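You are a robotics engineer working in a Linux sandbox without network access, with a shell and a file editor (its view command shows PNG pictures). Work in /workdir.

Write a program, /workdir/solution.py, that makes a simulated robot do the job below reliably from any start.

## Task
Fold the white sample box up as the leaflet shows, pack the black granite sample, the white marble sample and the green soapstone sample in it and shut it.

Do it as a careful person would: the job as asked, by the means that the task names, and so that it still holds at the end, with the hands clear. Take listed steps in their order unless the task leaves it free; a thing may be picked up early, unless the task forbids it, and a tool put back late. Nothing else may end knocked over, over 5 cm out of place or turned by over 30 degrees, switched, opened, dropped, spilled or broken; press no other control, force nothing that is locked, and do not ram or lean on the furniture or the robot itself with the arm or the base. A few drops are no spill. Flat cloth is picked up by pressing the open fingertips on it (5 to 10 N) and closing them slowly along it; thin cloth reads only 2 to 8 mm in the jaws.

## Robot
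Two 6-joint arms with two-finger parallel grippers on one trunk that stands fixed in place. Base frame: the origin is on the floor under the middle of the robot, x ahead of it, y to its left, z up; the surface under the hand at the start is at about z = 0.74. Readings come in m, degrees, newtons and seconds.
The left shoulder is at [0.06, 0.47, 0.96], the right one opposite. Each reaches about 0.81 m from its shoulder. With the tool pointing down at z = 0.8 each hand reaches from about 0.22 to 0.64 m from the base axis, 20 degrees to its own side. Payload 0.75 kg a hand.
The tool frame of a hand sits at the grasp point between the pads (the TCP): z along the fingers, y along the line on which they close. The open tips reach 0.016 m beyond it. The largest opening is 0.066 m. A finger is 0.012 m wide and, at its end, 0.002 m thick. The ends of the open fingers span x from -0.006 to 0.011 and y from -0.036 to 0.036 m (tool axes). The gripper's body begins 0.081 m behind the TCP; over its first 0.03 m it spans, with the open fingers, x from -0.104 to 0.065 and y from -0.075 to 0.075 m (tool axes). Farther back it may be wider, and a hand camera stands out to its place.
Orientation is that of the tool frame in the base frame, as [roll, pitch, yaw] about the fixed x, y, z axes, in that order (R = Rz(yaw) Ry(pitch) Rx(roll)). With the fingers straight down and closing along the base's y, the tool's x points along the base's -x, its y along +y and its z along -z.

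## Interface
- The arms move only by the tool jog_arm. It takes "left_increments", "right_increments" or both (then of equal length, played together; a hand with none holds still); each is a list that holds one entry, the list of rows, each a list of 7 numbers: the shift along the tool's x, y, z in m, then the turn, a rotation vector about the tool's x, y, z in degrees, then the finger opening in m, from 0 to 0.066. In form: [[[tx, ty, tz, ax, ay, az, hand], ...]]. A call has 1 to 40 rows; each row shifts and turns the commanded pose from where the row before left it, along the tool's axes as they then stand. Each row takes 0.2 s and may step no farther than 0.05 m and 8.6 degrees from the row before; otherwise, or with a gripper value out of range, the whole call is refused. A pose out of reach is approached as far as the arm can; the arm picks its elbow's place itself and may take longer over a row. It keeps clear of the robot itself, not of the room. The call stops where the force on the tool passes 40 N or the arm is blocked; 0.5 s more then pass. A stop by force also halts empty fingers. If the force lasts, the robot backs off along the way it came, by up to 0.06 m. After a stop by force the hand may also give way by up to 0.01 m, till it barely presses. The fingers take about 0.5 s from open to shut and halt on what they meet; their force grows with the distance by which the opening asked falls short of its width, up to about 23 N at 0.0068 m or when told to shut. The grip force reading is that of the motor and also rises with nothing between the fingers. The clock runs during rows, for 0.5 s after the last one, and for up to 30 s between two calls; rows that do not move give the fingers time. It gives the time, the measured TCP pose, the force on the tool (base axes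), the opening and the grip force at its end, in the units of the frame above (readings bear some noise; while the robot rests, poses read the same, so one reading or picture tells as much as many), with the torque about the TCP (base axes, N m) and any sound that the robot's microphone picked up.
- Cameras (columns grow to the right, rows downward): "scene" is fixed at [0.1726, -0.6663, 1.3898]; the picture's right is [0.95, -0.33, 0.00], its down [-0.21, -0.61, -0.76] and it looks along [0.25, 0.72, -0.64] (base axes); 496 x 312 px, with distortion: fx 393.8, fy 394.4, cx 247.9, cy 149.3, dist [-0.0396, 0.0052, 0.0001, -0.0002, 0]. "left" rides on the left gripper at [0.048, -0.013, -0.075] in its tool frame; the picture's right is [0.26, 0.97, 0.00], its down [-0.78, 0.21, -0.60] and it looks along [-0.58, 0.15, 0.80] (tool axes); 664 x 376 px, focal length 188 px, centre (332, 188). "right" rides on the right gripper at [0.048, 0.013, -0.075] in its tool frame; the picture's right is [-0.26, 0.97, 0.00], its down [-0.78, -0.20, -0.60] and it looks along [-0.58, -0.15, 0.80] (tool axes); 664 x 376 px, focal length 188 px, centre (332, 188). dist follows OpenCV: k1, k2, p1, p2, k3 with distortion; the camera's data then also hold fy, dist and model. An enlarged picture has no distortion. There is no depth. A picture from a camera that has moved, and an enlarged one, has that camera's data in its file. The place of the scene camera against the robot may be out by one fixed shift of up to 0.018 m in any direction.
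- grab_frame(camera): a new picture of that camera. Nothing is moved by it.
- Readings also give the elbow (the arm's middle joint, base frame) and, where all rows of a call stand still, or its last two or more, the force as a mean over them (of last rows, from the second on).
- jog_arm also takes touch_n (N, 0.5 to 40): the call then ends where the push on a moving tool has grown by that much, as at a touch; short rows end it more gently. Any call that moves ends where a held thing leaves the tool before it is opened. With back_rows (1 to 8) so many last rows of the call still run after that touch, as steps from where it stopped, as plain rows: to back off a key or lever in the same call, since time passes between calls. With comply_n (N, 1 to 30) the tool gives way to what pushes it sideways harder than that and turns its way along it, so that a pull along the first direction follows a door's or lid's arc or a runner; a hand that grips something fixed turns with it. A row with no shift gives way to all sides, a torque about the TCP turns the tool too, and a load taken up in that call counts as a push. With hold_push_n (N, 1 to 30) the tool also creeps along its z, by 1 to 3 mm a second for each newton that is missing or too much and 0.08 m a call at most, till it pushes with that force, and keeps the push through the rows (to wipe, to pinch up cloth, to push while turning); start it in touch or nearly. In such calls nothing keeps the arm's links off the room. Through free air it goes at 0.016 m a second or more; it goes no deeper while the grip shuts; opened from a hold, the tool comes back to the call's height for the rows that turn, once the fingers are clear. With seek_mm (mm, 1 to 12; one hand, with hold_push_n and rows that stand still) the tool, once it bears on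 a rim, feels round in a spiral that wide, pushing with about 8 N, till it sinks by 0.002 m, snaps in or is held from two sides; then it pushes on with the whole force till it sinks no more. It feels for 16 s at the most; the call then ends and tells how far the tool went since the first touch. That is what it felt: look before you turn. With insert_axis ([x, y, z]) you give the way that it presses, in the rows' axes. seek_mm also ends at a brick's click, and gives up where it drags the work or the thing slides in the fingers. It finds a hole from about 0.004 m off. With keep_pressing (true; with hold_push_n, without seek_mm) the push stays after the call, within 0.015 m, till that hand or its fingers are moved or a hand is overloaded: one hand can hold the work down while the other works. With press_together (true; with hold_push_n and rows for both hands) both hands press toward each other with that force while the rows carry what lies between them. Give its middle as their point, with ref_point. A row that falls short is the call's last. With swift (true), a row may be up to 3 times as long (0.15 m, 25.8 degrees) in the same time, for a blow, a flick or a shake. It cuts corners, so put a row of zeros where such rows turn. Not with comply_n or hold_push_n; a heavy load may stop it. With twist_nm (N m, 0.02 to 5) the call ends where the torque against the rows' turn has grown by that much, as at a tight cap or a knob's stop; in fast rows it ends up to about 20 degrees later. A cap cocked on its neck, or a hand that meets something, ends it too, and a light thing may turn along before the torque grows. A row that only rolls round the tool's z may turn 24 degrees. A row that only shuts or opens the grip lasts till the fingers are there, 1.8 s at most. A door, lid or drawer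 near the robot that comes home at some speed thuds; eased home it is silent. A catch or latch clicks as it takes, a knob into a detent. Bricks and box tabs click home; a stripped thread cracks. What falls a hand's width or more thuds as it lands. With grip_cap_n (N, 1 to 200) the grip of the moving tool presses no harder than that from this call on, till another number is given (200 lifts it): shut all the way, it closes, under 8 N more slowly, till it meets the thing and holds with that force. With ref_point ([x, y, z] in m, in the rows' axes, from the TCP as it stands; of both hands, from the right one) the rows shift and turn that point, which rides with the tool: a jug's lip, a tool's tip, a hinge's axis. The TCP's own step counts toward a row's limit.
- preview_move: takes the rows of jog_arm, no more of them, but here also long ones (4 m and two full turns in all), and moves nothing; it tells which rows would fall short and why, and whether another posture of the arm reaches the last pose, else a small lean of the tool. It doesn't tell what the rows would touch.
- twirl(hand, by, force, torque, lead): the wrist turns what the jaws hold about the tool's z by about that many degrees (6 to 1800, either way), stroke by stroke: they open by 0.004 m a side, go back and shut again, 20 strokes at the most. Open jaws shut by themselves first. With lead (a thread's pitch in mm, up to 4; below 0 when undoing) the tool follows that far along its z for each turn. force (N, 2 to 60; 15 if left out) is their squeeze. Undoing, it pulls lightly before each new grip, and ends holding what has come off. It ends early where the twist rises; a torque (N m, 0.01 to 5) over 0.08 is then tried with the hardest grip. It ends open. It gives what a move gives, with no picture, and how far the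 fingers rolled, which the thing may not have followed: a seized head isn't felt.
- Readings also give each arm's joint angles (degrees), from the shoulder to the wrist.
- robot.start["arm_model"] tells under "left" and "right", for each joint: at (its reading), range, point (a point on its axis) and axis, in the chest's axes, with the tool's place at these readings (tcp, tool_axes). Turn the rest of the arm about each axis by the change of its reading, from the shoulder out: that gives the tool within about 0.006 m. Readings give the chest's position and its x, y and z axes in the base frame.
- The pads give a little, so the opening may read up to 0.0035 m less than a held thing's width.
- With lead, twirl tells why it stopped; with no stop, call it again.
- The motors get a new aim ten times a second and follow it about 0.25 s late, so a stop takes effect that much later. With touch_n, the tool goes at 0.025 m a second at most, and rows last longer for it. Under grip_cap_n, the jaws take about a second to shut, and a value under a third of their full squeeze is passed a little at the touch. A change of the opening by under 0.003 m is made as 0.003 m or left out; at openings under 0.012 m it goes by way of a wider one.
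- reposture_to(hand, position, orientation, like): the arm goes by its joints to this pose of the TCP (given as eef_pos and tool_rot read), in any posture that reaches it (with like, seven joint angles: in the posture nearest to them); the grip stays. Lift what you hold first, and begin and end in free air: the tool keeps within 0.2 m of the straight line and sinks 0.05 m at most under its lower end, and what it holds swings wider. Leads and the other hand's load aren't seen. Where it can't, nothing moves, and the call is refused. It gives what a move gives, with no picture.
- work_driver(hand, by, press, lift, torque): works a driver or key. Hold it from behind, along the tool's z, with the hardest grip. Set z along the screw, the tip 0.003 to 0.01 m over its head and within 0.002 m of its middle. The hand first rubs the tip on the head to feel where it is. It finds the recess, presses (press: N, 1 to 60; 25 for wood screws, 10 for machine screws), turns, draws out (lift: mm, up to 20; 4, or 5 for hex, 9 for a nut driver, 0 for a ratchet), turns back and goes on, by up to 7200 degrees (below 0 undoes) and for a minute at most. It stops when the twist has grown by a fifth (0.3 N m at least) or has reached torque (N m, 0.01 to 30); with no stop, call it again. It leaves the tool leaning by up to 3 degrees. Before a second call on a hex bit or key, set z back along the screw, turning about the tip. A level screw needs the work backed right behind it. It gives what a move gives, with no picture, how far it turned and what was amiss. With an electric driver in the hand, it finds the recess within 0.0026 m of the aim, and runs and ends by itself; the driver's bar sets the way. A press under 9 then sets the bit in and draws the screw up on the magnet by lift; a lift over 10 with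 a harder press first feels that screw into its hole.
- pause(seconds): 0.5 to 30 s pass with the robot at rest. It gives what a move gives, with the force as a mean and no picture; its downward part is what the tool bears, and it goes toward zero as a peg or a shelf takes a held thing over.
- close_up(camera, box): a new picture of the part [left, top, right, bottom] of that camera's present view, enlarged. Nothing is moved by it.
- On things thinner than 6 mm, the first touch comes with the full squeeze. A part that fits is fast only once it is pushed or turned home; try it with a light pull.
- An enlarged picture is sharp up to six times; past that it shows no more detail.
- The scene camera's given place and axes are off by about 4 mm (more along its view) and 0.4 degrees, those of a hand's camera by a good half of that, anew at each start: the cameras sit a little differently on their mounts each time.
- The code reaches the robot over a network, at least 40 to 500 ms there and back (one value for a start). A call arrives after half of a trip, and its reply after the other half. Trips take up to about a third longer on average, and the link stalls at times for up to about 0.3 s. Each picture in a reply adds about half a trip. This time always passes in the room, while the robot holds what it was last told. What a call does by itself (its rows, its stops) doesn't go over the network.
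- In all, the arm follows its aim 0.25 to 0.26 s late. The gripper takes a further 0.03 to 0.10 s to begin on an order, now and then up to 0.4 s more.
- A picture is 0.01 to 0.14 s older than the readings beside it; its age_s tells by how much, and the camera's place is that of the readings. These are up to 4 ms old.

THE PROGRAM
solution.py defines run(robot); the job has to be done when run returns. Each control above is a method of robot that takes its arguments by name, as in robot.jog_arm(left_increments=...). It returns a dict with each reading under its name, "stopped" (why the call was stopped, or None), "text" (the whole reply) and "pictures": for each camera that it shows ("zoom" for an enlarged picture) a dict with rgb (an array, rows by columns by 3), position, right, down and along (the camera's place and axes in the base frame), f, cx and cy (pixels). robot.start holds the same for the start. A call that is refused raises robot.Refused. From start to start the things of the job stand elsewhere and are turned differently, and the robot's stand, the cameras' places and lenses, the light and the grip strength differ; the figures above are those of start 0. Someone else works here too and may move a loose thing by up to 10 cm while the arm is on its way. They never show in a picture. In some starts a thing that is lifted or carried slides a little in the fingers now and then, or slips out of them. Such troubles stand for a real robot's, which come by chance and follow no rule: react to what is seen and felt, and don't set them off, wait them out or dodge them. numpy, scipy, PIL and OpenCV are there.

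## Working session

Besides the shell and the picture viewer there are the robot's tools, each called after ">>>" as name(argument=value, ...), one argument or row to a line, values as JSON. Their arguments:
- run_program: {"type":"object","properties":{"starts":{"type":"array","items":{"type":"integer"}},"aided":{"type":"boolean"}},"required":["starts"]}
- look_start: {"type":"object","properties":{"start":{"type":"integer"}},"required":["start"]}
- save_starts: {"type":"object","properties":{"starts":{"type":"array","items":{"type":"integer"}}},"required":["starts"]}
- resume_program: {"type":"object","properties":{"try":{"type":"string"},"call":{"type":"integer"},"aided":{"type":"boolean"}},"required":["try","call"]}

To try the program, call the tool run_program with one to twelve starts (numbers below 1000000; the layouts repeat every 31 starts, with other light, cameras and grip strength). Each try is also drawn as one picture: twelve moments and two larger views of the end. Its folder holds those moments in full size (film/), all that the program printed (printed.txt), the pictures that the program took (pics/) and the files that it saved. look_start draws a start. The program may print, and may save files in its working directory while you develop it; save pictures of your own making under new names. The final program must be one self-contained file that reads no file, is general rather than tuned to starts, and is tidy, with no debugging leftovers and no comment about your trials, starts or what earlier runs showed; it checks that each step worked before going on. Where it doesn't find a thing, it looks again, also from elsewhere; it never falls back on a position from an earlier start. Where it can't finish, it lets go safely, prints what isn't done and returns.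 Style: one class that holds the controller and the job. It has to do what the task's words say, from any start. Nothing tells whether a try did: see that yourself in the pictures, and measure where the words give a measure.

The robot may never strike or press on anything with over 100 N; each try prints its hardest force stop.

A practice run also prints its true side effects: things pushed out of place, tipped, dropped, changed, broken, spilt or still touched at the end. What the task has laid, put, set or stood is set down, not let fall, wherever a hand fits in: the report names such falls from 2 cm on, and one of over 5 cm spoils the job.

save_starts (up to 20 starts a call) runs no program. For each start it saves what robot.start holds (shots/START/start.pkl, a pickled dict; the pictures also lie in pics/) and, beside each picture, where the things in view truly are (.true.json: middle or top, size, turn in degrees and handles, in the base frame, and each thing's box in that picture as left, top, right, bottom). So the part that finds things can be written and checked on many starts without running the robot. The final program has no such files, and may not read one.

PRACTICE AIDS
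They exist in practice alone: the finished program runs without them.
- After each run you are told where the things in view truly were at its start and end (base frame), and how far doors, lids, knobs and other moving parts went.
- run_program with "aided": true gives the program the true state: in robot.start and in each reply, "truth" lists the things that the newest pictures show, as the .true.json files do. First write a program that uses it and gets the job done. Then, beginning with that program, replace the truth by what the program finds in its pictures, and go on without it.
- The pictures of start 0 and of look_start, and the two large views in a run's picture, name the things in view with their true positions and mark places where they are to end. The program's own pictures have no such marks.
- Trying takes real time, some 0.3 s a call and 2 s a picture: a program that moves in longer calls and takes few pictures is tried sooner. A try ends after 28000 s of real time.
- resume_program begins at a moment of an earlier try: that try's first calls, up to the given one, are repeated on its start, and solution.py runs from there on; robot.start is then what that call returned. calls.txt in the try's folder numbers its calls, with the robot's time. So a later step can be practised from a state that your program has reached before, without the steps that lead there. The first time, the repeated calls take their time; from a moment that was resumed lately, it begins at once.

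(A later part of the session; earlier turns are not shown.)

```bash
        shows, fitting = self.observe(view, guess, widest)
        if np.count_nonzero(shows & fitting) >= max(least, 0.6 * np.count_nonzero(shows) - 10):
            return True
        self.state, self.cov = state, cov
        return False

    def fit_box(self, view, outcomes=({},), places=None, widest=12):
        """Searches a picture for the box and refines what is found. Tells whether the result fits the picture."""
        state, cov = self.state.copy(), self.cov.copy()
        place, folds = self.search_box(view, outcomes, places)
        log("   found", place / (MM, MM, DEG), folds)
        for name, angle in folds.items():
            self.expect(name, angle, 3)
        shift = place - self.state[BOX_AT:BOX_AT + 3]
        if places is not None:
            self.doubt_box(np.linalg.norm(shift[:2]), shift[2])
        guess = self.state.copy()
        guess[BOX_AT:BOX_AT + 3] = place
        if self.confirm(view, guess, widest, least=60):
            return True
        self.state, self.cov = state, cov
        return False

    def survey(self, hand, *outcomes, moved=False, seen_from=None):
        """Looks at the box from above and brings its place and its folds up to date.

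        outcomes give the folds that a stroke has changed, with the angles that it may have left them at.
        """
        outcomes, seen_from = list(outcomes) or [{}], [] if seen_from is None else seen_from
        for name in NAMES:
            self.cov[(FOLD_AT + NAMES.index(name),) * 2] += (1.5 * DEG) ** 2 * (abs(self.fold(name)) > 4)
        for name, angle in outcomes[0].items():
            self.expect(name, angle, 10)
        self.doubt_box(3 * MM, 1 * DEG)
        for attempt in range(6):
            poses = self.panel_poses()
            parts = [carry(poses[name], np.c_[PANELS[name][3], np.zeros(len(PANELS[name][3]))] * MM) for name in NAMES]
            weights = np.concatenate([np.full(len(part), (1 + 12 * (name in outcomes[0]) / (len(outcomes[0]) or 1)) / len(part))
                                      for name, part in zip(NAMES, parts)])
            obstacles = np.vstack([self.card_points(folds) for folds in outcomes])
            view = self.look_over(hand, np.vstack(parts), weights, obstacles, seen_from)
            around = np.array(list(itertools.product(range(-2, 3), repeat=3))) * (0.05, 0.05, 15 * DEG)
            if not moved and self.fit_box(view, outcomes):
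                return
            if self.fit_box(view, outcomes, self.state[BOX_AT:BOX_AT + 3] + around):
                return
            self.let_go()
            folded = {name: self.fold(name) for name in NAMES if abs(self.fold(name)) > 4}
            outcomes = [{**folds, **{name: folded[name] for name in folded if name not in folds}} for folds in outcomes]
            if attempt % 2 and not self.holds_stone(OTHER[hand]):
                hand = OTHER[hand]
        raise Trouble("the box cannot be made out")

    def spot_stone(self, view, name, within=None):
        """Brings a stone's pose up to date from a picture. Tells whether the picture shows it."""
        last = self.stones.get(name)
        pose = self.search_stone(view, name) if within is None else self.search_stone(view, name, last[:3, 3], within)
        if pose is not None:
            self.stones[name] = pose if last is None or pose[:3, 0] @ last[:3, 0] > 0 else pose @ frame(turn(EZ * np.pi))
        return pose is not None

    def find_stone(self, name):
        """Looks for a stone, first about where it was last seen and then all over the table."""
        last, seen_from = self.stones.pop(name, None), []
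        spots = [(0.42, 0.35), (0.42, -0.3), (0.42, 0.05), (0.55, 0.42), (0.32, 0.45), (0.52, -0.4), (0.32, -0.4)]
        spots = sorted(spots, key=lambda spot: spot[1] > -0.1) if name == "green" else spots
        self.let_go()
        for x, y in ([] if last is None else [last[:2, 3]] * 2) + spots:
            patch = np.array(list(itertools.product(*[np.linspace(-0.1, 0.1, 5)] * 2, [0.0]))) + (x, y, TABLE)
            view = self.look_over("left" if y > 0.05 else "right", patch, np.ones(len(patch)), self.card_points(), seen_from)
            self.confirm(view)
            if self.spot_stone(view, name):
                return
        raise Trouble(f"the {STONES[name]} is nowhere to be seen")

    def find_everything(self):
        """Finds the blank, the leaflet and the stones, and learns where the hands and their cameras truly are."""
        for hand in HANDS:
            self.adjust(self.prepare(hand, self.robot.start["pictures"][hand]), self.finger_points, self.measure_fingers, (14, 8, 4, 3))
        places = np.array(list(itertools.product(np.arange(0.28, 0.55, 0.06), np.arange(-0.14, 0.3, 0.06), np.arange(0, 360, 20) * DEG)))
        for lookouts in (dict(right=(0.3, -0.08), left=(0.32, 0.3)), dict(right=(0.36, -0.25), left=(0.34, 0.12)),
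                         dict(left=(0.36, 0.4), right=(0.38, 0.05))):
            for hand, (x, y) in lookouts.items():
                self.travel(hand, frame(turn(EY * 12 * DEG) @ DOWN, (x, y, 1.03)), OPEN)
            views = [self.take(hand) for hand in sorted(HANDS, key=lambda h: abs(lookouts[h][1] - 0.05))]
            for k, (spread, value) in enumerate(zip((0.3, 0.3, 5), (0.4, 0.05, np.pi))):
                self.doubt(BOX_AT + k, spread, value)
            for k, value in enumerate(self.search_box(views[0], places=places)[0]):
                self.doubt(BOX_AT + k, (0.05, 0.05, 0.2)[k], value)
            if self.confirm(views[0], widest=40, least=100):
                self.confirm(views[1], widest=40)
                break
        else:
            raise Trouble("the blank is nowhere to be seen")

        def find_others():
            self.leaflet = self.search_leaflet(views)
            for name in STONES:
                any(self.spot_stone(view, name) for view in sorted(views, key=lambda v: (v["hand"] == "left") == (name == "green")))

        find_others()
        for hand in HANDS:
            seen_from = []
            for _ in range(2):
                self.survey(hand, seen_from=seen_from)
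        find_others()
        for name in STONES:
            if name not in self.stones:
                self.find_stone(name)
        self.first_x = self.state[BOX_AT]
E
cat > src/60_job.py <<'E'

    # ---------------------------------------------------------------- the job

    def work(self, *tasks):
        """Takes steps toward the first task that is not done, until all are.

        A task is what it is for, a test that is given the number of steps taken toward it, and the step, likewise.
        """
        taken = collections.Counter()
        while todo := [task for task in tasks if not task[1](taken[task[0]])]:
            what, _, step = todo[0]
            if taken[what] == MOST_TRIES:
                raise Trouble(f"failed to {what}")
            log("==", what, taken[what])
            try:
                step(taken[what])
            except Upset as upset:
                log("UPSET", upset)
                self.recover()
            taken[what] += 1

    def folding(self, name, least, step, gauge=None):
        """The task of folding a panel until it rests beyond an angle; a little less will do after repeated tries."""
        return (f"fold the {name}", lambda tries: self.fold(gauge or name) > least - 2 * max(tries - 1, 0),
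                lambda _: step(name))

    def free_hands(self):
        """Sets down or lets go of whatever the hands hold, and lifts them clear."""
        self.holding = None
        for hand in HANDS:
            with contextlib.suppress(Trouble):
                if self.holds_stone(hand):
                    self.move(hand, raised(self.tool(hand), TABLE + 6 * MM - carry(self.tool(hand), TIP)[2]), 0.005, touch_n=10)
            with contextlib.suppress(Trouble):
                self.set_gap(hand, min(OPEN, self.opening(hand) + 0.012 * self.grips(hand)), grip_cap_n=200)
            with contextlib.suppress(Trouble):
                self.move(hand, raised(self.tool(hand), max(0.01, TABLE + 0.1 - carry(self.tool(hand), TIP)[2])), 0.012)

    def recover(self):
        """After a stroke went wrong: frees the hands and sees how things stand."""
        for _ in range(3):
            self.free_hands()
            for name, pose in self.stones.items():
                self.stones[name] = flat_frame(*pose[:2, 3], np.arctan2(pose[1, 0], pose[0, 0]), min(pose[2, 3], TABLE + 0.012))
            loose = {name: self.fold(name) for name in NAMES[1:] if name in self.touched or abs(self.fold(name)) > 4}
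            hand = min(HANDS, key=lambda h: np.linalg.norm(self.tool(h)[:2, 3] - self.box()[:2, 3]))
            with contextlib.suppress(Upset):
                return self.survey(hand, loose)
        raise Trouble("the hands keep being stopped")

    def raise_panel(self, name):
        if self.edge_height(name) < 6 * MM:
            self.pinch(name)
        if self.edge_height(name) > 5 * MM:
            self.hook(name)

    def raising_strokes(self, name):
        bent = dict(top=3, inner=7) if name == "inner" else {name: 12}
        return [self.supposing(bent, self.lift_stroke, name), self.pinch_stroke(name)]

    def preparing(self, strokes):
        """The task of sliding the box, once, to where the strokes that a function gives are easy."""
        return "place the box", lambda tries: tries > 0, lambda _: self.station(strokes())

    def raise_sides(self):
        def ease(name):
            return min(self.prospects(stroke, np.eye(4)[None])[0] for stroke in self.raising_strokes(name)) + self.crease(name)[0, 3]

        first, second = sorted(SIDES, key=ease, reverse=True)
        self.work(self.folding(first, 81, self.raise_panel))
        self.work(self.preparing(lambda: self.raising_strokes(second)), self.folding(second, 81, self.raise_panel))

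    def fold_ears(self):
        self.work(self.preparing(lambda: [self.ear_stroke(name) for name in FRONT_EARS + BACK_EARS]),
                  *(self.folding(name, 68, self.poke) for name in FRONT_EARS + BACK_EARS))

    def lock_front(self):
        def tucked(_):
            return self.clicks > 0 or self.fold("front") > 80 and self.fold("top") + self.fold("inner") > 165

        self.work(self.folding("inner", 36, self.raise_panel, "front"),
                  ("tuck the inner wall down", tucked, lambda _: self.tuck()),
                  ("click the tabs home", lambda tries: self.clicks >= 2 or self.clicks == 1 and tries > 2,
                   lambda tries: self.press_tabs((0, 60, -60)[tries % 3])))

    def crease_lid(self):
        self.work(*(self.folding(name, 88, self.poke) for name in BACK_EARS))
        self.work(self.preparing(lambda: [stroke for name in WINGS + ("flap",) for stroke in self.raising_strokes(name)]),
                  *(self.folding(name, 88, self.raise_panel) for name in WINGS), self.folding("flap", 40, self.raise_panel))

    def pack_stones(self):
        def closing_strokes():
            return [self.supposing(dict(back=17), self.lid_stroke), self.flap_stroke(),
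                    self.cap_stroke(OTHER[self.lid_hand()])]

        self.work(self.preparing(closing_strokes),
                  *((f"pack the {STONES[name]}", lambda _, name=name: name in self.stones and self.packed_in(name),
                     lambda _, name=name: self.pack(name)) for name in STONES))

    def shut_lid(self):
        self.work(("lift the lid", lambda _: self.fold("back") > 9, lambda _: self.lift_lid()),
                  ("shut the lid", lambda _: self.fold("back") > 80 and self.fold("back") + self.fold("lid") > 173,
                   lambda _: self.shut()))

    def stages(self):
        return [("find the things", self.find_everything), ("raise the sides", self.raise_sides),
                ("fold the ears in", self.fold_ears), ("lock the front wall", self.lock_front),
                ("fold the wings and the flap", self.crease_lid), ("pack the samples", self.pack_stones),
                ("shut the lid", self.shut_lid)]

    def run(self):
        stages = self.stages()
        try:
            while stages:
                stages[0][1]()
                del stages[0]
        except (Trouble, self.robot.Refused) as trouble:
            print(f"Not done: {', '.join(what for what, _ in stages)} ({trouble}).")
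            self.free_hands()
        else:
            print("The box is folded, packed and shut.")
        for hand in HANDS:
            with contextlib.suppress(Trouble):
                self.park(hand)
E
cat > tools/dev.py.new <<'E'
E
rm tools/dev.py.new; mv tools/dev.py tools/dev_old.py; python3 - <<'E'
s=open('/workdir/tools/dev_old.py').read()
s=s[:s.index('class Dev(Job):')]
s=s.replace('("play", "move_both", "take", "run"','("play", "move_both", "move", "sweep_through", "take", "run"')
s+='''class Dev(Job):
    SKIP = ("robot", "views", "reply", "marks", "edges", "skin", "corners", "blind")
    def __init__(s, robot):
        s.views, s.marks, s.stage = [], {}, 0
        super().__init__(Spy(robot)); s.robot.job = s
    def true_folds(s):
        return {n: s.robot.truth["white sample box " + w]["now"] for n, w in SHORT.items() if "white sample box " + w in s.robot.fresh}
    def true_box(s):
        b = s.robot.truth.get("white sample box")
        return b and (b["centre"], b["yaw"], b["tilt"])
    def take(s, hand):
        p = s.robot.grab_frame(camera=hand)["pictures"][hand]
        import cv2
        s.views.append(dict(n=s.robot.n, view=dict({k: v for k, v in p.items() if k != "rgb"}, hand=hand, png=cv2.imencode(".png", p["rgb"])[1]), state=s.state.copy(), cov=s.cov.astype("f4"), truth=s.true_folds(), box=s.true_box(), joints=dict(s.joints), gaps={h: s.opening(h) for h in HANDS}, stones=dict(s.stones), leaflet=s.leaflet, tstones={n: s.robot.truth.get(w) for n, w in STONES.items()}))
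        return s.prepare(hand, p)
    def errors(s):
        t = s.true_box()
        if not t: return np.zeros(3), {}
        e = np.r_[(s.state[BOX_AT:BOX_AT + 2] - t[0][:2]) / MM, (s.state[BOX_AT + 2] / DEG - t[1] + 180) % 360 - 180]
        return e, {n: round(s.fold(n) - a) for n, a in s.true_folds().items() if abs(s.fold(n) - a) > 2.5}
    def observe(s, v, *a):
        a, b = super().observe(v, *a)
        log("   seen %d/%d" % ((a & b).sum(), a.sum()), "v%d" % (len(s.views) - 1), *s.errors())
        return a, b
    def fit_box(s, view, outcomes=({},), *a, **k):
        s.views[-1].setdefault("fit", (s.state.copy(), s.cov.astype("f4"), outcomes, a))
        return super().fit_box(view, outcomes, *a, **k)
    def spot_stone(s, view, name, within=None):
        ok = super().spot_stone(view, name, within); t = s.robot.truth.get(STONES[name])
        if t and ok: p = s.stones[name]; log("     stone err", (p[:3, 3] - t["centre"]) / MM, round((np.arctan2(p[1, 0], p[0, 0]) / DEG - t["yaw"]) % 180 - 90))
        return ok
    def survey(s, hand, *o, **k):
        super().survey(hand, *o, **k)
        e, f = s.errors(); f = {n: d for n, d in f.items() if abs(d) > 8 and not (n in FRONT_EARS and s.fold("top") > 60)}
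        if FIX and (f or np.hypot(*e[:2]) > 15):
            log("FIX", e, f); print("FIX", s.robot.n, e, f)
            for n in f: s.expect(n, s.true_folds()[n], 1)
            if np.hypot(*e[:2]) > 15: s.state[BOX_AT:BOX_AT + 3] -= e * (MM, MM, DEG); s.doubt_box(.002, .01)
        log("   folds", {n: round(s.fold(n)) for n in NAMES if abs(s.fold(n)) > 2})
    def work(s, *tasks):
        def marked(step):
            def go(tries):
                s.note(s.robot.pause(seconds=.5)); s.mark(); return step(tries)
            return go
        super().work(*[(a, b, marked(c)) for a, b, c in tasks])
    def mark(s):
        import zlib
        s.marks[str(s.robot.n)] = (s.robot.n, zlib.compress(pickle.dumps({k: v for k, v in s.__dict__.items() if k not in s.SKIP}))); log("MARK", s.robot.n)
    def stages(s):
        def staged(k, f):
            def go(): s.stage = k; f()
            return go
        return [(w, staged(k, f)) for k, (w, f) in enumerate(super().stages())][s.stage:LAST]
    def dump(s):
        pickle.dump(dict(start={k: v for k, v in s.robot.start.items()}, views=s.views, rec=s.robot.rec, marks=s.marks, wood=s.wood), open("log.pkl", "wb"))


def run(robot, kind=Dev):
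    import base64, zlib, time
    if RESUME:
        job = kind.__new__(kind)
        job.__dict__.update(pickle.loads(zlib.decompress(base64.b64decode(RESUME[1]))))
        job.robot, job.views, job.marks, job.edges, job.skin, job.corners = Spy(robot), [], {}, job.model_edges(), job.model_skin(), job.model_corners()
        job.robot.n, job.reply, job.robot.job = RESUME[0], robot.start, job
        job.blind = {h: job.finger_mask(dict(hand=h, grey=np.zeros((376, 664)), focal=188., centre=np.array([331.5, 187.5]))) for h in HANDS}
    else:
        job = kind(robot)
    try:
        job.run()
        job.robot.pause(seconds=5); job.robot.grab_frame(camera="scene"); log("END", job.true_folds(), "cpu %.0f" % time.process_time())
    finally:
        job.dump()
    return job
'''
open('/workdir/tools/dev.py','w').write(s)
open('/workdir/tools/b.py','w').write('''"""b.py [fix] [last=N] [RUN_START mark]: builds solution.py with logging, optionally resuming at a mark."""
import sys,glob,pickle,base64,py_compile
src="".join(open(f).read() for f in sorted(glob.glob('/workdir/src/*.py')))
a=[x for x in sys.argv[1:] if x!='fix' and '=' not in x]; res=None; last=([int(x[5:]) for x in sys.argv if x.startswith('last=')]+[9])[0]
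if a:
    r,_,st=a[0].partition('_'); d=glob.glob(f'/workdir/runs/{int(r):03d}_start{st or "*"}')[0]
    n,b=pickle.load(open(d+'/log.pkl','rb'))['marks'][a[1]]
    res=(n,base64.b64encode(b).decode()); print('resume',d,'call',n)
open('/workdir/solution.py','w').write(src+open('/workdir/tools/dev.py').read()+f"\\nFIX = {'fix' in sys.argv}\\nLAST = {last}\\nRESUME = {res!r}\\n")
py_compile.compile('/workdir/solution.py',doraise=True)
''')
s=open('/workdir/tools/fake.py').read()
s=s[:s.index("if __name__")].replace("s.r[h+'_finger_gap']=.0497 if w[6]==.03 else w[6]","st=w[6]==.03 and s.packing;s.r[h+'_finger_gap']=.0497 if st else max(w[6],.003*(s.gripcard));s.r[h+'_grip_force']=10*(st or s.gripcard and w[6]<.06);s.r[h+'_wrist_force']=[0,0,25]").replace("    Refused=RuntimeError","    Refused=RuntimeError;packing=False;gripcard=False")
s+='''if __name__=='__main__':
    import os,time;n=int(sys.argv[1]);os.makedirs(f'/tmp/f{n}',exist_ok=True);os.chdir(f'/tmp/f{n}');G=runpy.run_path('/workdir/solution.py');globals().update({k:v for k,v in G.items() if k[0]!='_' and k!='run'})
    L=pickle.load(open('/workdir/tools/leaflets.pkl','rb'))[n];F=Fake(n);T={t['name']:t for t in F.start['truth']}
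    class Dry(Dev):
        def errors(s): return np.zeros(3),{}
        def take(s,h): s.robot.n+=1; s.views.append({}); return dict(hand=h)
        def confirm(s,*a,**k): return True
        def search_box(s,v,outcomes=({},),places=None):
            b=T['white sample box']
            return (s.state[BOX_AT:BOX_AT+3].copy() if s.leaflet is not None else np.r_[b['centre'][:2],b['yaw']%360*DEG]),outcomes[0]
        def search_leaflet(s,v): return L
        def search_stone(s,v,name,*a):
            t=T.get(STONES[name]) or dict(centre=(.45,-.35 if name=='green' else .45,.749),yaw=0)
            return s.stones.get(name,frame(turn(EZ*(t['yaw']+90)*DEG),t['centre']))
        def pack(s,n): F.packing=True; super().pack(n); F.packing=False
        def pinch(s,n): F.gripcard=True; super().pinch(n); F.gripcard=False
        def press_tabs(s,x): super().press_tabs(x); s.clicks=2
        def dump(s): pass
    t=time.time();G['run'](F,Dry);o=open('log.txt').read().split('\\n')
    rooms=[float(l.split('room ')[1].split()[0]) for l in o if 'choose' in l]
    print(n,'cpu %.0f'%(time.time()-t),'t %.0f'%F.r['t'],'moves',sum(l.startswith('  station') and l.split(']')[0].split('[')[1].split()!=l.split(']')[1].split('[')[1].split() for l in o),'drags',sum('drag:' in l for l in o),'tight',[r for r in rooms if r<2])
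'''
open('/workdir/tools/fake.py','w').write(s)
E
sed -i 's/^def load(r):/def load(r):\n    L=_load(r)\n    for v in L["views"]:\n        if "png" in v["view"]: v["view"]["rgb"]=cv2.imdecode(v["view"]["png"],1)\n    return L\ndef _load(r):/' tools/views.py
python3 tools/b.py fix && (python3 tools/fake.py 0 & python3 tools/fake.py 26; wait) 2>&1 | tail -20
```

```text
Not done: shut the lid (the hands have no room to work on the box).
0 cpu 134 t 696 moves 2 drags 0 tight [0.9, 1.1, -1.1, -4.5, -5.4]
The box is folded, packed and shut.
26 cpu 179 t 982 moves 8 drags 0 tight [0.2, 0.8, 1.4, 0.7, -48.9, -4.9, -4.9, -4.9, -2.2, 0.5, -8.1]
```

```bash
cd /workdir; wc -l src/*.py tools/dev.py tools/fake.py; cat src/00_head.py
```

```text
   201 src/00_head.py
   184 src/10_arm.py
   282 src/20_see.py
   197 src/25_find.py
   163 src/30_plan.py
   153 src/35_look.py
   555 src/40_fold.py
   194 src/50_pack.py
   124 src/60_job.py
   125 tools/dev.py
    46 tools/fake.py
  2224 total
"""Folds a roll-end mailer box from its flat blank, packs three stone samples in it and shuts it."""

import collections
import contextlib
import itertools

import cv2
import numpy as np
from scipy.ndimage import uniform_filter
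from scipy.spatial import ConvexHull
from scipy.spatial.transform import Rotation

MM = 0.001
DEG = np.pi / 180
TABLE = 0.74
CARD = 3 * MM
STONE = np.array([75, 50, 18]) * MM
STONE_WEIGHT = 1.8
STONES = {"black": "black granite sample", "white": "white marble sample", "green": "green soapstone sample"}
LEAFLET, LEAFLET_SLOPE = np.array([0.42, 0.297]), 63 * DEG
HANDS = ("left", "right")
OTHER = {"left": "right", "right": "left"}
EX, EY, EZ = np.eye(3)
DOWN = np.diag([-1.0, 1.0, -1.0])

# The arms: links, joint stiffness (N m / rad) and the half width of each joint's friction band.
MIRROR = {"left": -1.0, "right": 1.0}
UPPER_ARM, UPPER_ARM_BEND, FOREARM, WRIST_TO_TCP = 0.30585, 11.23 * DEG, 0.3, 0.1998
JOINTS = [0, 1, 3, 4, 5, 6]
STIFFNESS = np.array([72.0, 280.0, 230.0, 52.0, 52.0, 22.0])
FRICTION_BAND = np.array([0.3, 0.7, 0.45, 0.2, 0.15, 0.3]) * DEG
OPEN = 0.066
TIP = np.array([4.5, 0.0, 16.0]) * MM
MOUNT = {"left": ([47.7, -12.65, -75.0], [-31.16, -24.0, 72.44]),
         "right": ([47.7, 12.65, -75.0], [-25.68, -33.39, 100.79])}

# The shape of a hand in its tool frame, in mm: blocks by their corners, and a finger by its
# half width and its thickness at several distances from its end. The robot's own body is a slab.
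HAND_BLOCKS = (((-20, -75, -106), (30, 75, -76)), ((30, -34, -95), (65, 34, -69)),
               ((-106, -22, -145), (-20, 22, -97)), ((-32, -36, -220), (36, 36, -100)))
FINGER = ((0, 5, 2), (20, 12, 10), (40, 19, 19), (58, 28, 25), (74, 30, 25))
BODY_FRONT, BODY_TOP = 0.185, 0.87

# The blank in mm, lying flat: x along the box, y toward the lid. R is the side at +x, L the side at -x.
# Each panel: parent, a point of its crease, the crease's axis, its outline and which edges of that are not cut.
PANELS = {
    "base": (None, (0, 0), (1, 0), [(-111.5, -71.5), (111.5, -71.5), (111.5, 71.5), (-111.5, 71.5)], (0, 1, 2, 3)),
    "front": ("base", (0, -71.5), (-1, 0),
              [(-111.5, -71.5), (111.5, -71.5), (113, -76), (113, -116.5), (-113, -116.5), (-113, -76)], (0, 3)),
    "top": ("front", (0, -116.5), (-1, 0),
            [(-108.6, -116.5), (108.6, -116.5), (108.6, -123.4), (-108.6, -123.4)], (0, 2)),
    "inner": ("top", (0, -123.4), (-1, 0),
              [(-108.6, -123.4), (108.6, -123.4), (106, -166.5), (79, -166.5), (77, -169.5), (46, -169.5),
               (44, -166.5), (-44, -166.5), (-46, -169.5), (-77, -169.5), (-79, -166.5), (-106, -166.5)], (0,)),
    "back": ("base", (0, 71.5), (1, 0), [(-111.5, 71.5), (111.5, 71.5), (111.5, 116.6), (-111.5, 116.6)], (0, 2)),
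    "lid": ("back", (0, 116.6), (1, 0),
            [(-107.3, 116.6), (107.3, 116.6), (107.3, 249.8), (-107.3, 249.8)], (0, 1, 2, 3)),
    "flap": ("lid", (0, 249.8), (1, 0), [(-102.3, 249.8), (102.3, 249.8), (90.8, 286.3), (-90.8, 286.3)], (0,)),
}
for _end, _s in (("R", 1), ("L", -1)):
    for _name, _parent, _pivot, _axis, _outline, _uncut in (
            ("side", "base", (111.5, 0), (0, -_s),
             [(111.5, 68.2), (111.5, -68.2), (156.6, -68.2), (156.6, 68.2)], (0, 1, 3)),
            ("front ear", "side" + _end, (135, -68.2), (-1, 0),
             [(114.9, -68.2), (154.8, -68.2), (154.8, -105.5), (144.8, -126), (114.9, -126)], (0,)),
            ("back ear", "side" + _end, (135, 68.2), (1, 0),
             [(114.9, 68.2), (154.8, 68.2), (154.8, 100.5), (145, 119.5), (114.9, 119.5)], (0,)),
            ("wing", "lid", (107.3, 183), (0, -_s),
             [(107.3, 242.7), (107.3, 122.5), (114.5, 124), (120.3, 128), (127, 135), (135, 147), (143.7, 163),
              (143.7, 228)], (0,))):
        PANELS[_name + _end] = (_parent, (_s * _pivot[0], _pivot[1]), _axis,
                                [(_s * x, y) for x, y in _outline], _uncut)
NAMES = list(PANELS)
SIDES, WINGS = ("sideL", "sideR"), ("wingL", "wingR")
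FRONT_EARS, BACK_EARS = ("front earR", "front earL"), ("back earL", "back earR")
WIDTH = {name: width * MM for name, width in (("sideR", 45.1), ("sideL", 45.1), ("front", 45.0), ("inner", 43.1),
                                              ("wingR", 36.4), ("wingL", 36.4), ("flap", 36.5))}
ALONG = {"sideR": (0, 25, -25, 50, -50), "sideL": (0, 25, -25, 50, -50), "inner": (0, 22, -22, 92, -92),
         "wingR": (12, 32, -8), "wingL": (-12, -32, 8), "flap": (0, 35, -35, 70, -70)}
FOLD_RANGE = {"side": (0, 125), "fron": (-80, 150), "back": (-80, 150), "top": (0, 115), "inne": (0, 120),
              "lid": (0, 105), "wing": (0, 130), "flap": (0, 130)}
PINCH_PUSH, PINCH_BIAS, PINCH_GRIP = 23.0, 6.0, 15.0
OVERBEND = {"side": 172, "wing": 174, "flap": 135, "fron": 150, "back": 178}
HOOK_DEPTH, HOOK_PUSH = 11 * MM, 5.0
SLOT = (43.5, 80.0, -67.7, -62.7)

# Strokes: the force that holds the card down, the roll and opening of a hooking hand, and a clearance that is ample.
HOLD_DOWN, HOOK_ROLL, HOOK_GAP, AMPLE = 22.0, -6.0, 0.045, 8 * MM
TUCK_ROLL = 4.0
DRAG_LEAD = np.array([15 * MM, 15 * MM, 6 * DEG])
LID_AJAR, LID_LEVER = 67.0, 62 * MM
BERTHS, CARRY = (-62, 0, 62), 70 * MM
MOST_TRIES = 5

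# Where the estimated quantities lie in the state vector.
ARM_AT = {"left": 0, "right": 15}     # six joint offsets, camera shift, camera turn, shift of the stand
SHAKE_AT, BOX_AT, FOLD_AT = 30, 36, 39
STATE_SIZE = FOLD_AT + len(NAMES)


class Trouble(Exception):
    """A step cannot be done as things stand."""


class Upset(Trouble):
    """A stroke went wrong, but may be tried again after a new look."""


def turn(vector):
    """The rotation matrix of a rotation vector."""
    return cv2.Rodrigues(np.array(vector, float))[0]


def turn_vector(matrix):
    return Rotation.from_matrix(matrix).as_rotvec()


def frame(axes=np.eye(3), origin=(0, 0, 0)):
    pose = np.eye(4)
    pose[:3, :3], pose[:3, 3] = axes, origin
    return pose


def raised(poses, height):
    poses = np.array(poses)
    poses[..., 2, 3] += height
    return poses


def carry(pose, points):
    """Points given in a frame, in that frame's parent."""
    return np.asarray(points) @ pose[:3, :3].T + pose[:3, 3]


def unit(vector):
    return np.asarray(vector, float) / (np.linalg.norm(vector, axis=-1, keepdims=True) + 1e-12)


def between(a, b, share):
    """The pose a share of the way from a to b."""
    return frame(a[:3, :3] @ turn(share * turn_vector(a[:3, :3].T @ b[:3, :3])),
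                 a[:3, 3] + share * (b[:3, 3] - a[:3, 3]))


def cuboid(low, high):
    return np.array(list(itertools.product(*zip(low, high))), float)


def flat_frame(x, y, yaw, z=TABLE):
    return frame(turn(EZ * yaw), (x, y, z))


def climb(score, start, steps, halvings):
    """A pattern search for the nearest summit of a function: its place and its height."""
    best, top = np.array(start, float), score(start)
    for scale in 0.5 ** np.arange(halvings + 1):
        moved = True
        while moved:
            moved = False
            for step in scale * np.vstack([np.diag(steps), -np.diag(steps)]):
                value = score(best + step)
                if value > top:
                    best, top, moved = best + step, value, True
    return best, top


def sample(image, pixels, border=cv2.BORDER_REPLICATE):
    return cv2.remap(image, pixels[..., 0].astype("f4"), pixels[..., 1].astype("f4"), cv2.INTER_LINEAR,
                     borderMode=border)


class Job:
    """The controller of both arms, the estimate of the box, and the steps of the job."""

    def __init__(self, robot):
        self.robot = robot
        start = robot.start
        self.shoulder = {h: np.array(start["arm_model"][h]["point"][1]) + start["chest position"] for h in HANDS}
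        self.limits = np.array(start["arm_model"]["left"]["range"])[JOINTS] * DEG
        self.state = np.zeros(STATE_SIZE)
        arm = [1.5 * DEG] * 6 + [3 * MM] * 3 + [0.3 * DEG] * 3 + [1 * MM] * 3
        self.cov = np.diag(np.square(2 * arm + [0] * (STATE_SIZE - SHAKE_AT)))
        self.joints, self.reply, self.clicks = {}, None, 0
        self.note(start)
        self.command = {h: self.read_pose(start, h) for h in HANDS}
        self.gap = {h: OPEN for h in HANDS}
        self.heading = {h: np.zeros(6) for h in HANDS}
        self.goal = {h: self.joints[h].copy() for h in HANDS}
        self.load = {h: np.zeros(6) for h in HANDS}
        self.band = {h: np.c_[np.zeros(6), FRICTION_BAND] for h in HANDS}
        self.band_cov = {h: np.array([np.diag([(0.4 * DEG) ** 2, (0.4 * w) ** 2]) for w in FRICTION_BAND])
                         for h in HANDS}
        self.seen_at = {h: self.joints[h].copy() for h in HANDS}
        self.edges, self.skin, self.corners = self.model_edges(), self.model_skin(), self.model_corners()
        corners = self.hand_corners(OPEN)
        corners = corners[corners[:, 2] < -0.02]
        self.hull = corners[ConvexHull(corners).vertices]
        self.wood = {h: self.wood_tint(start["pictures"][h]) for h in HANDS}
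        self.blind = {h: self.finger_mask(self.prepare(h, start["pictures"][h])) for h in HANDS}
        self.leaflet, self.stones, self.holding, self.touched, self.first_x = None, {}, None, (), None
```

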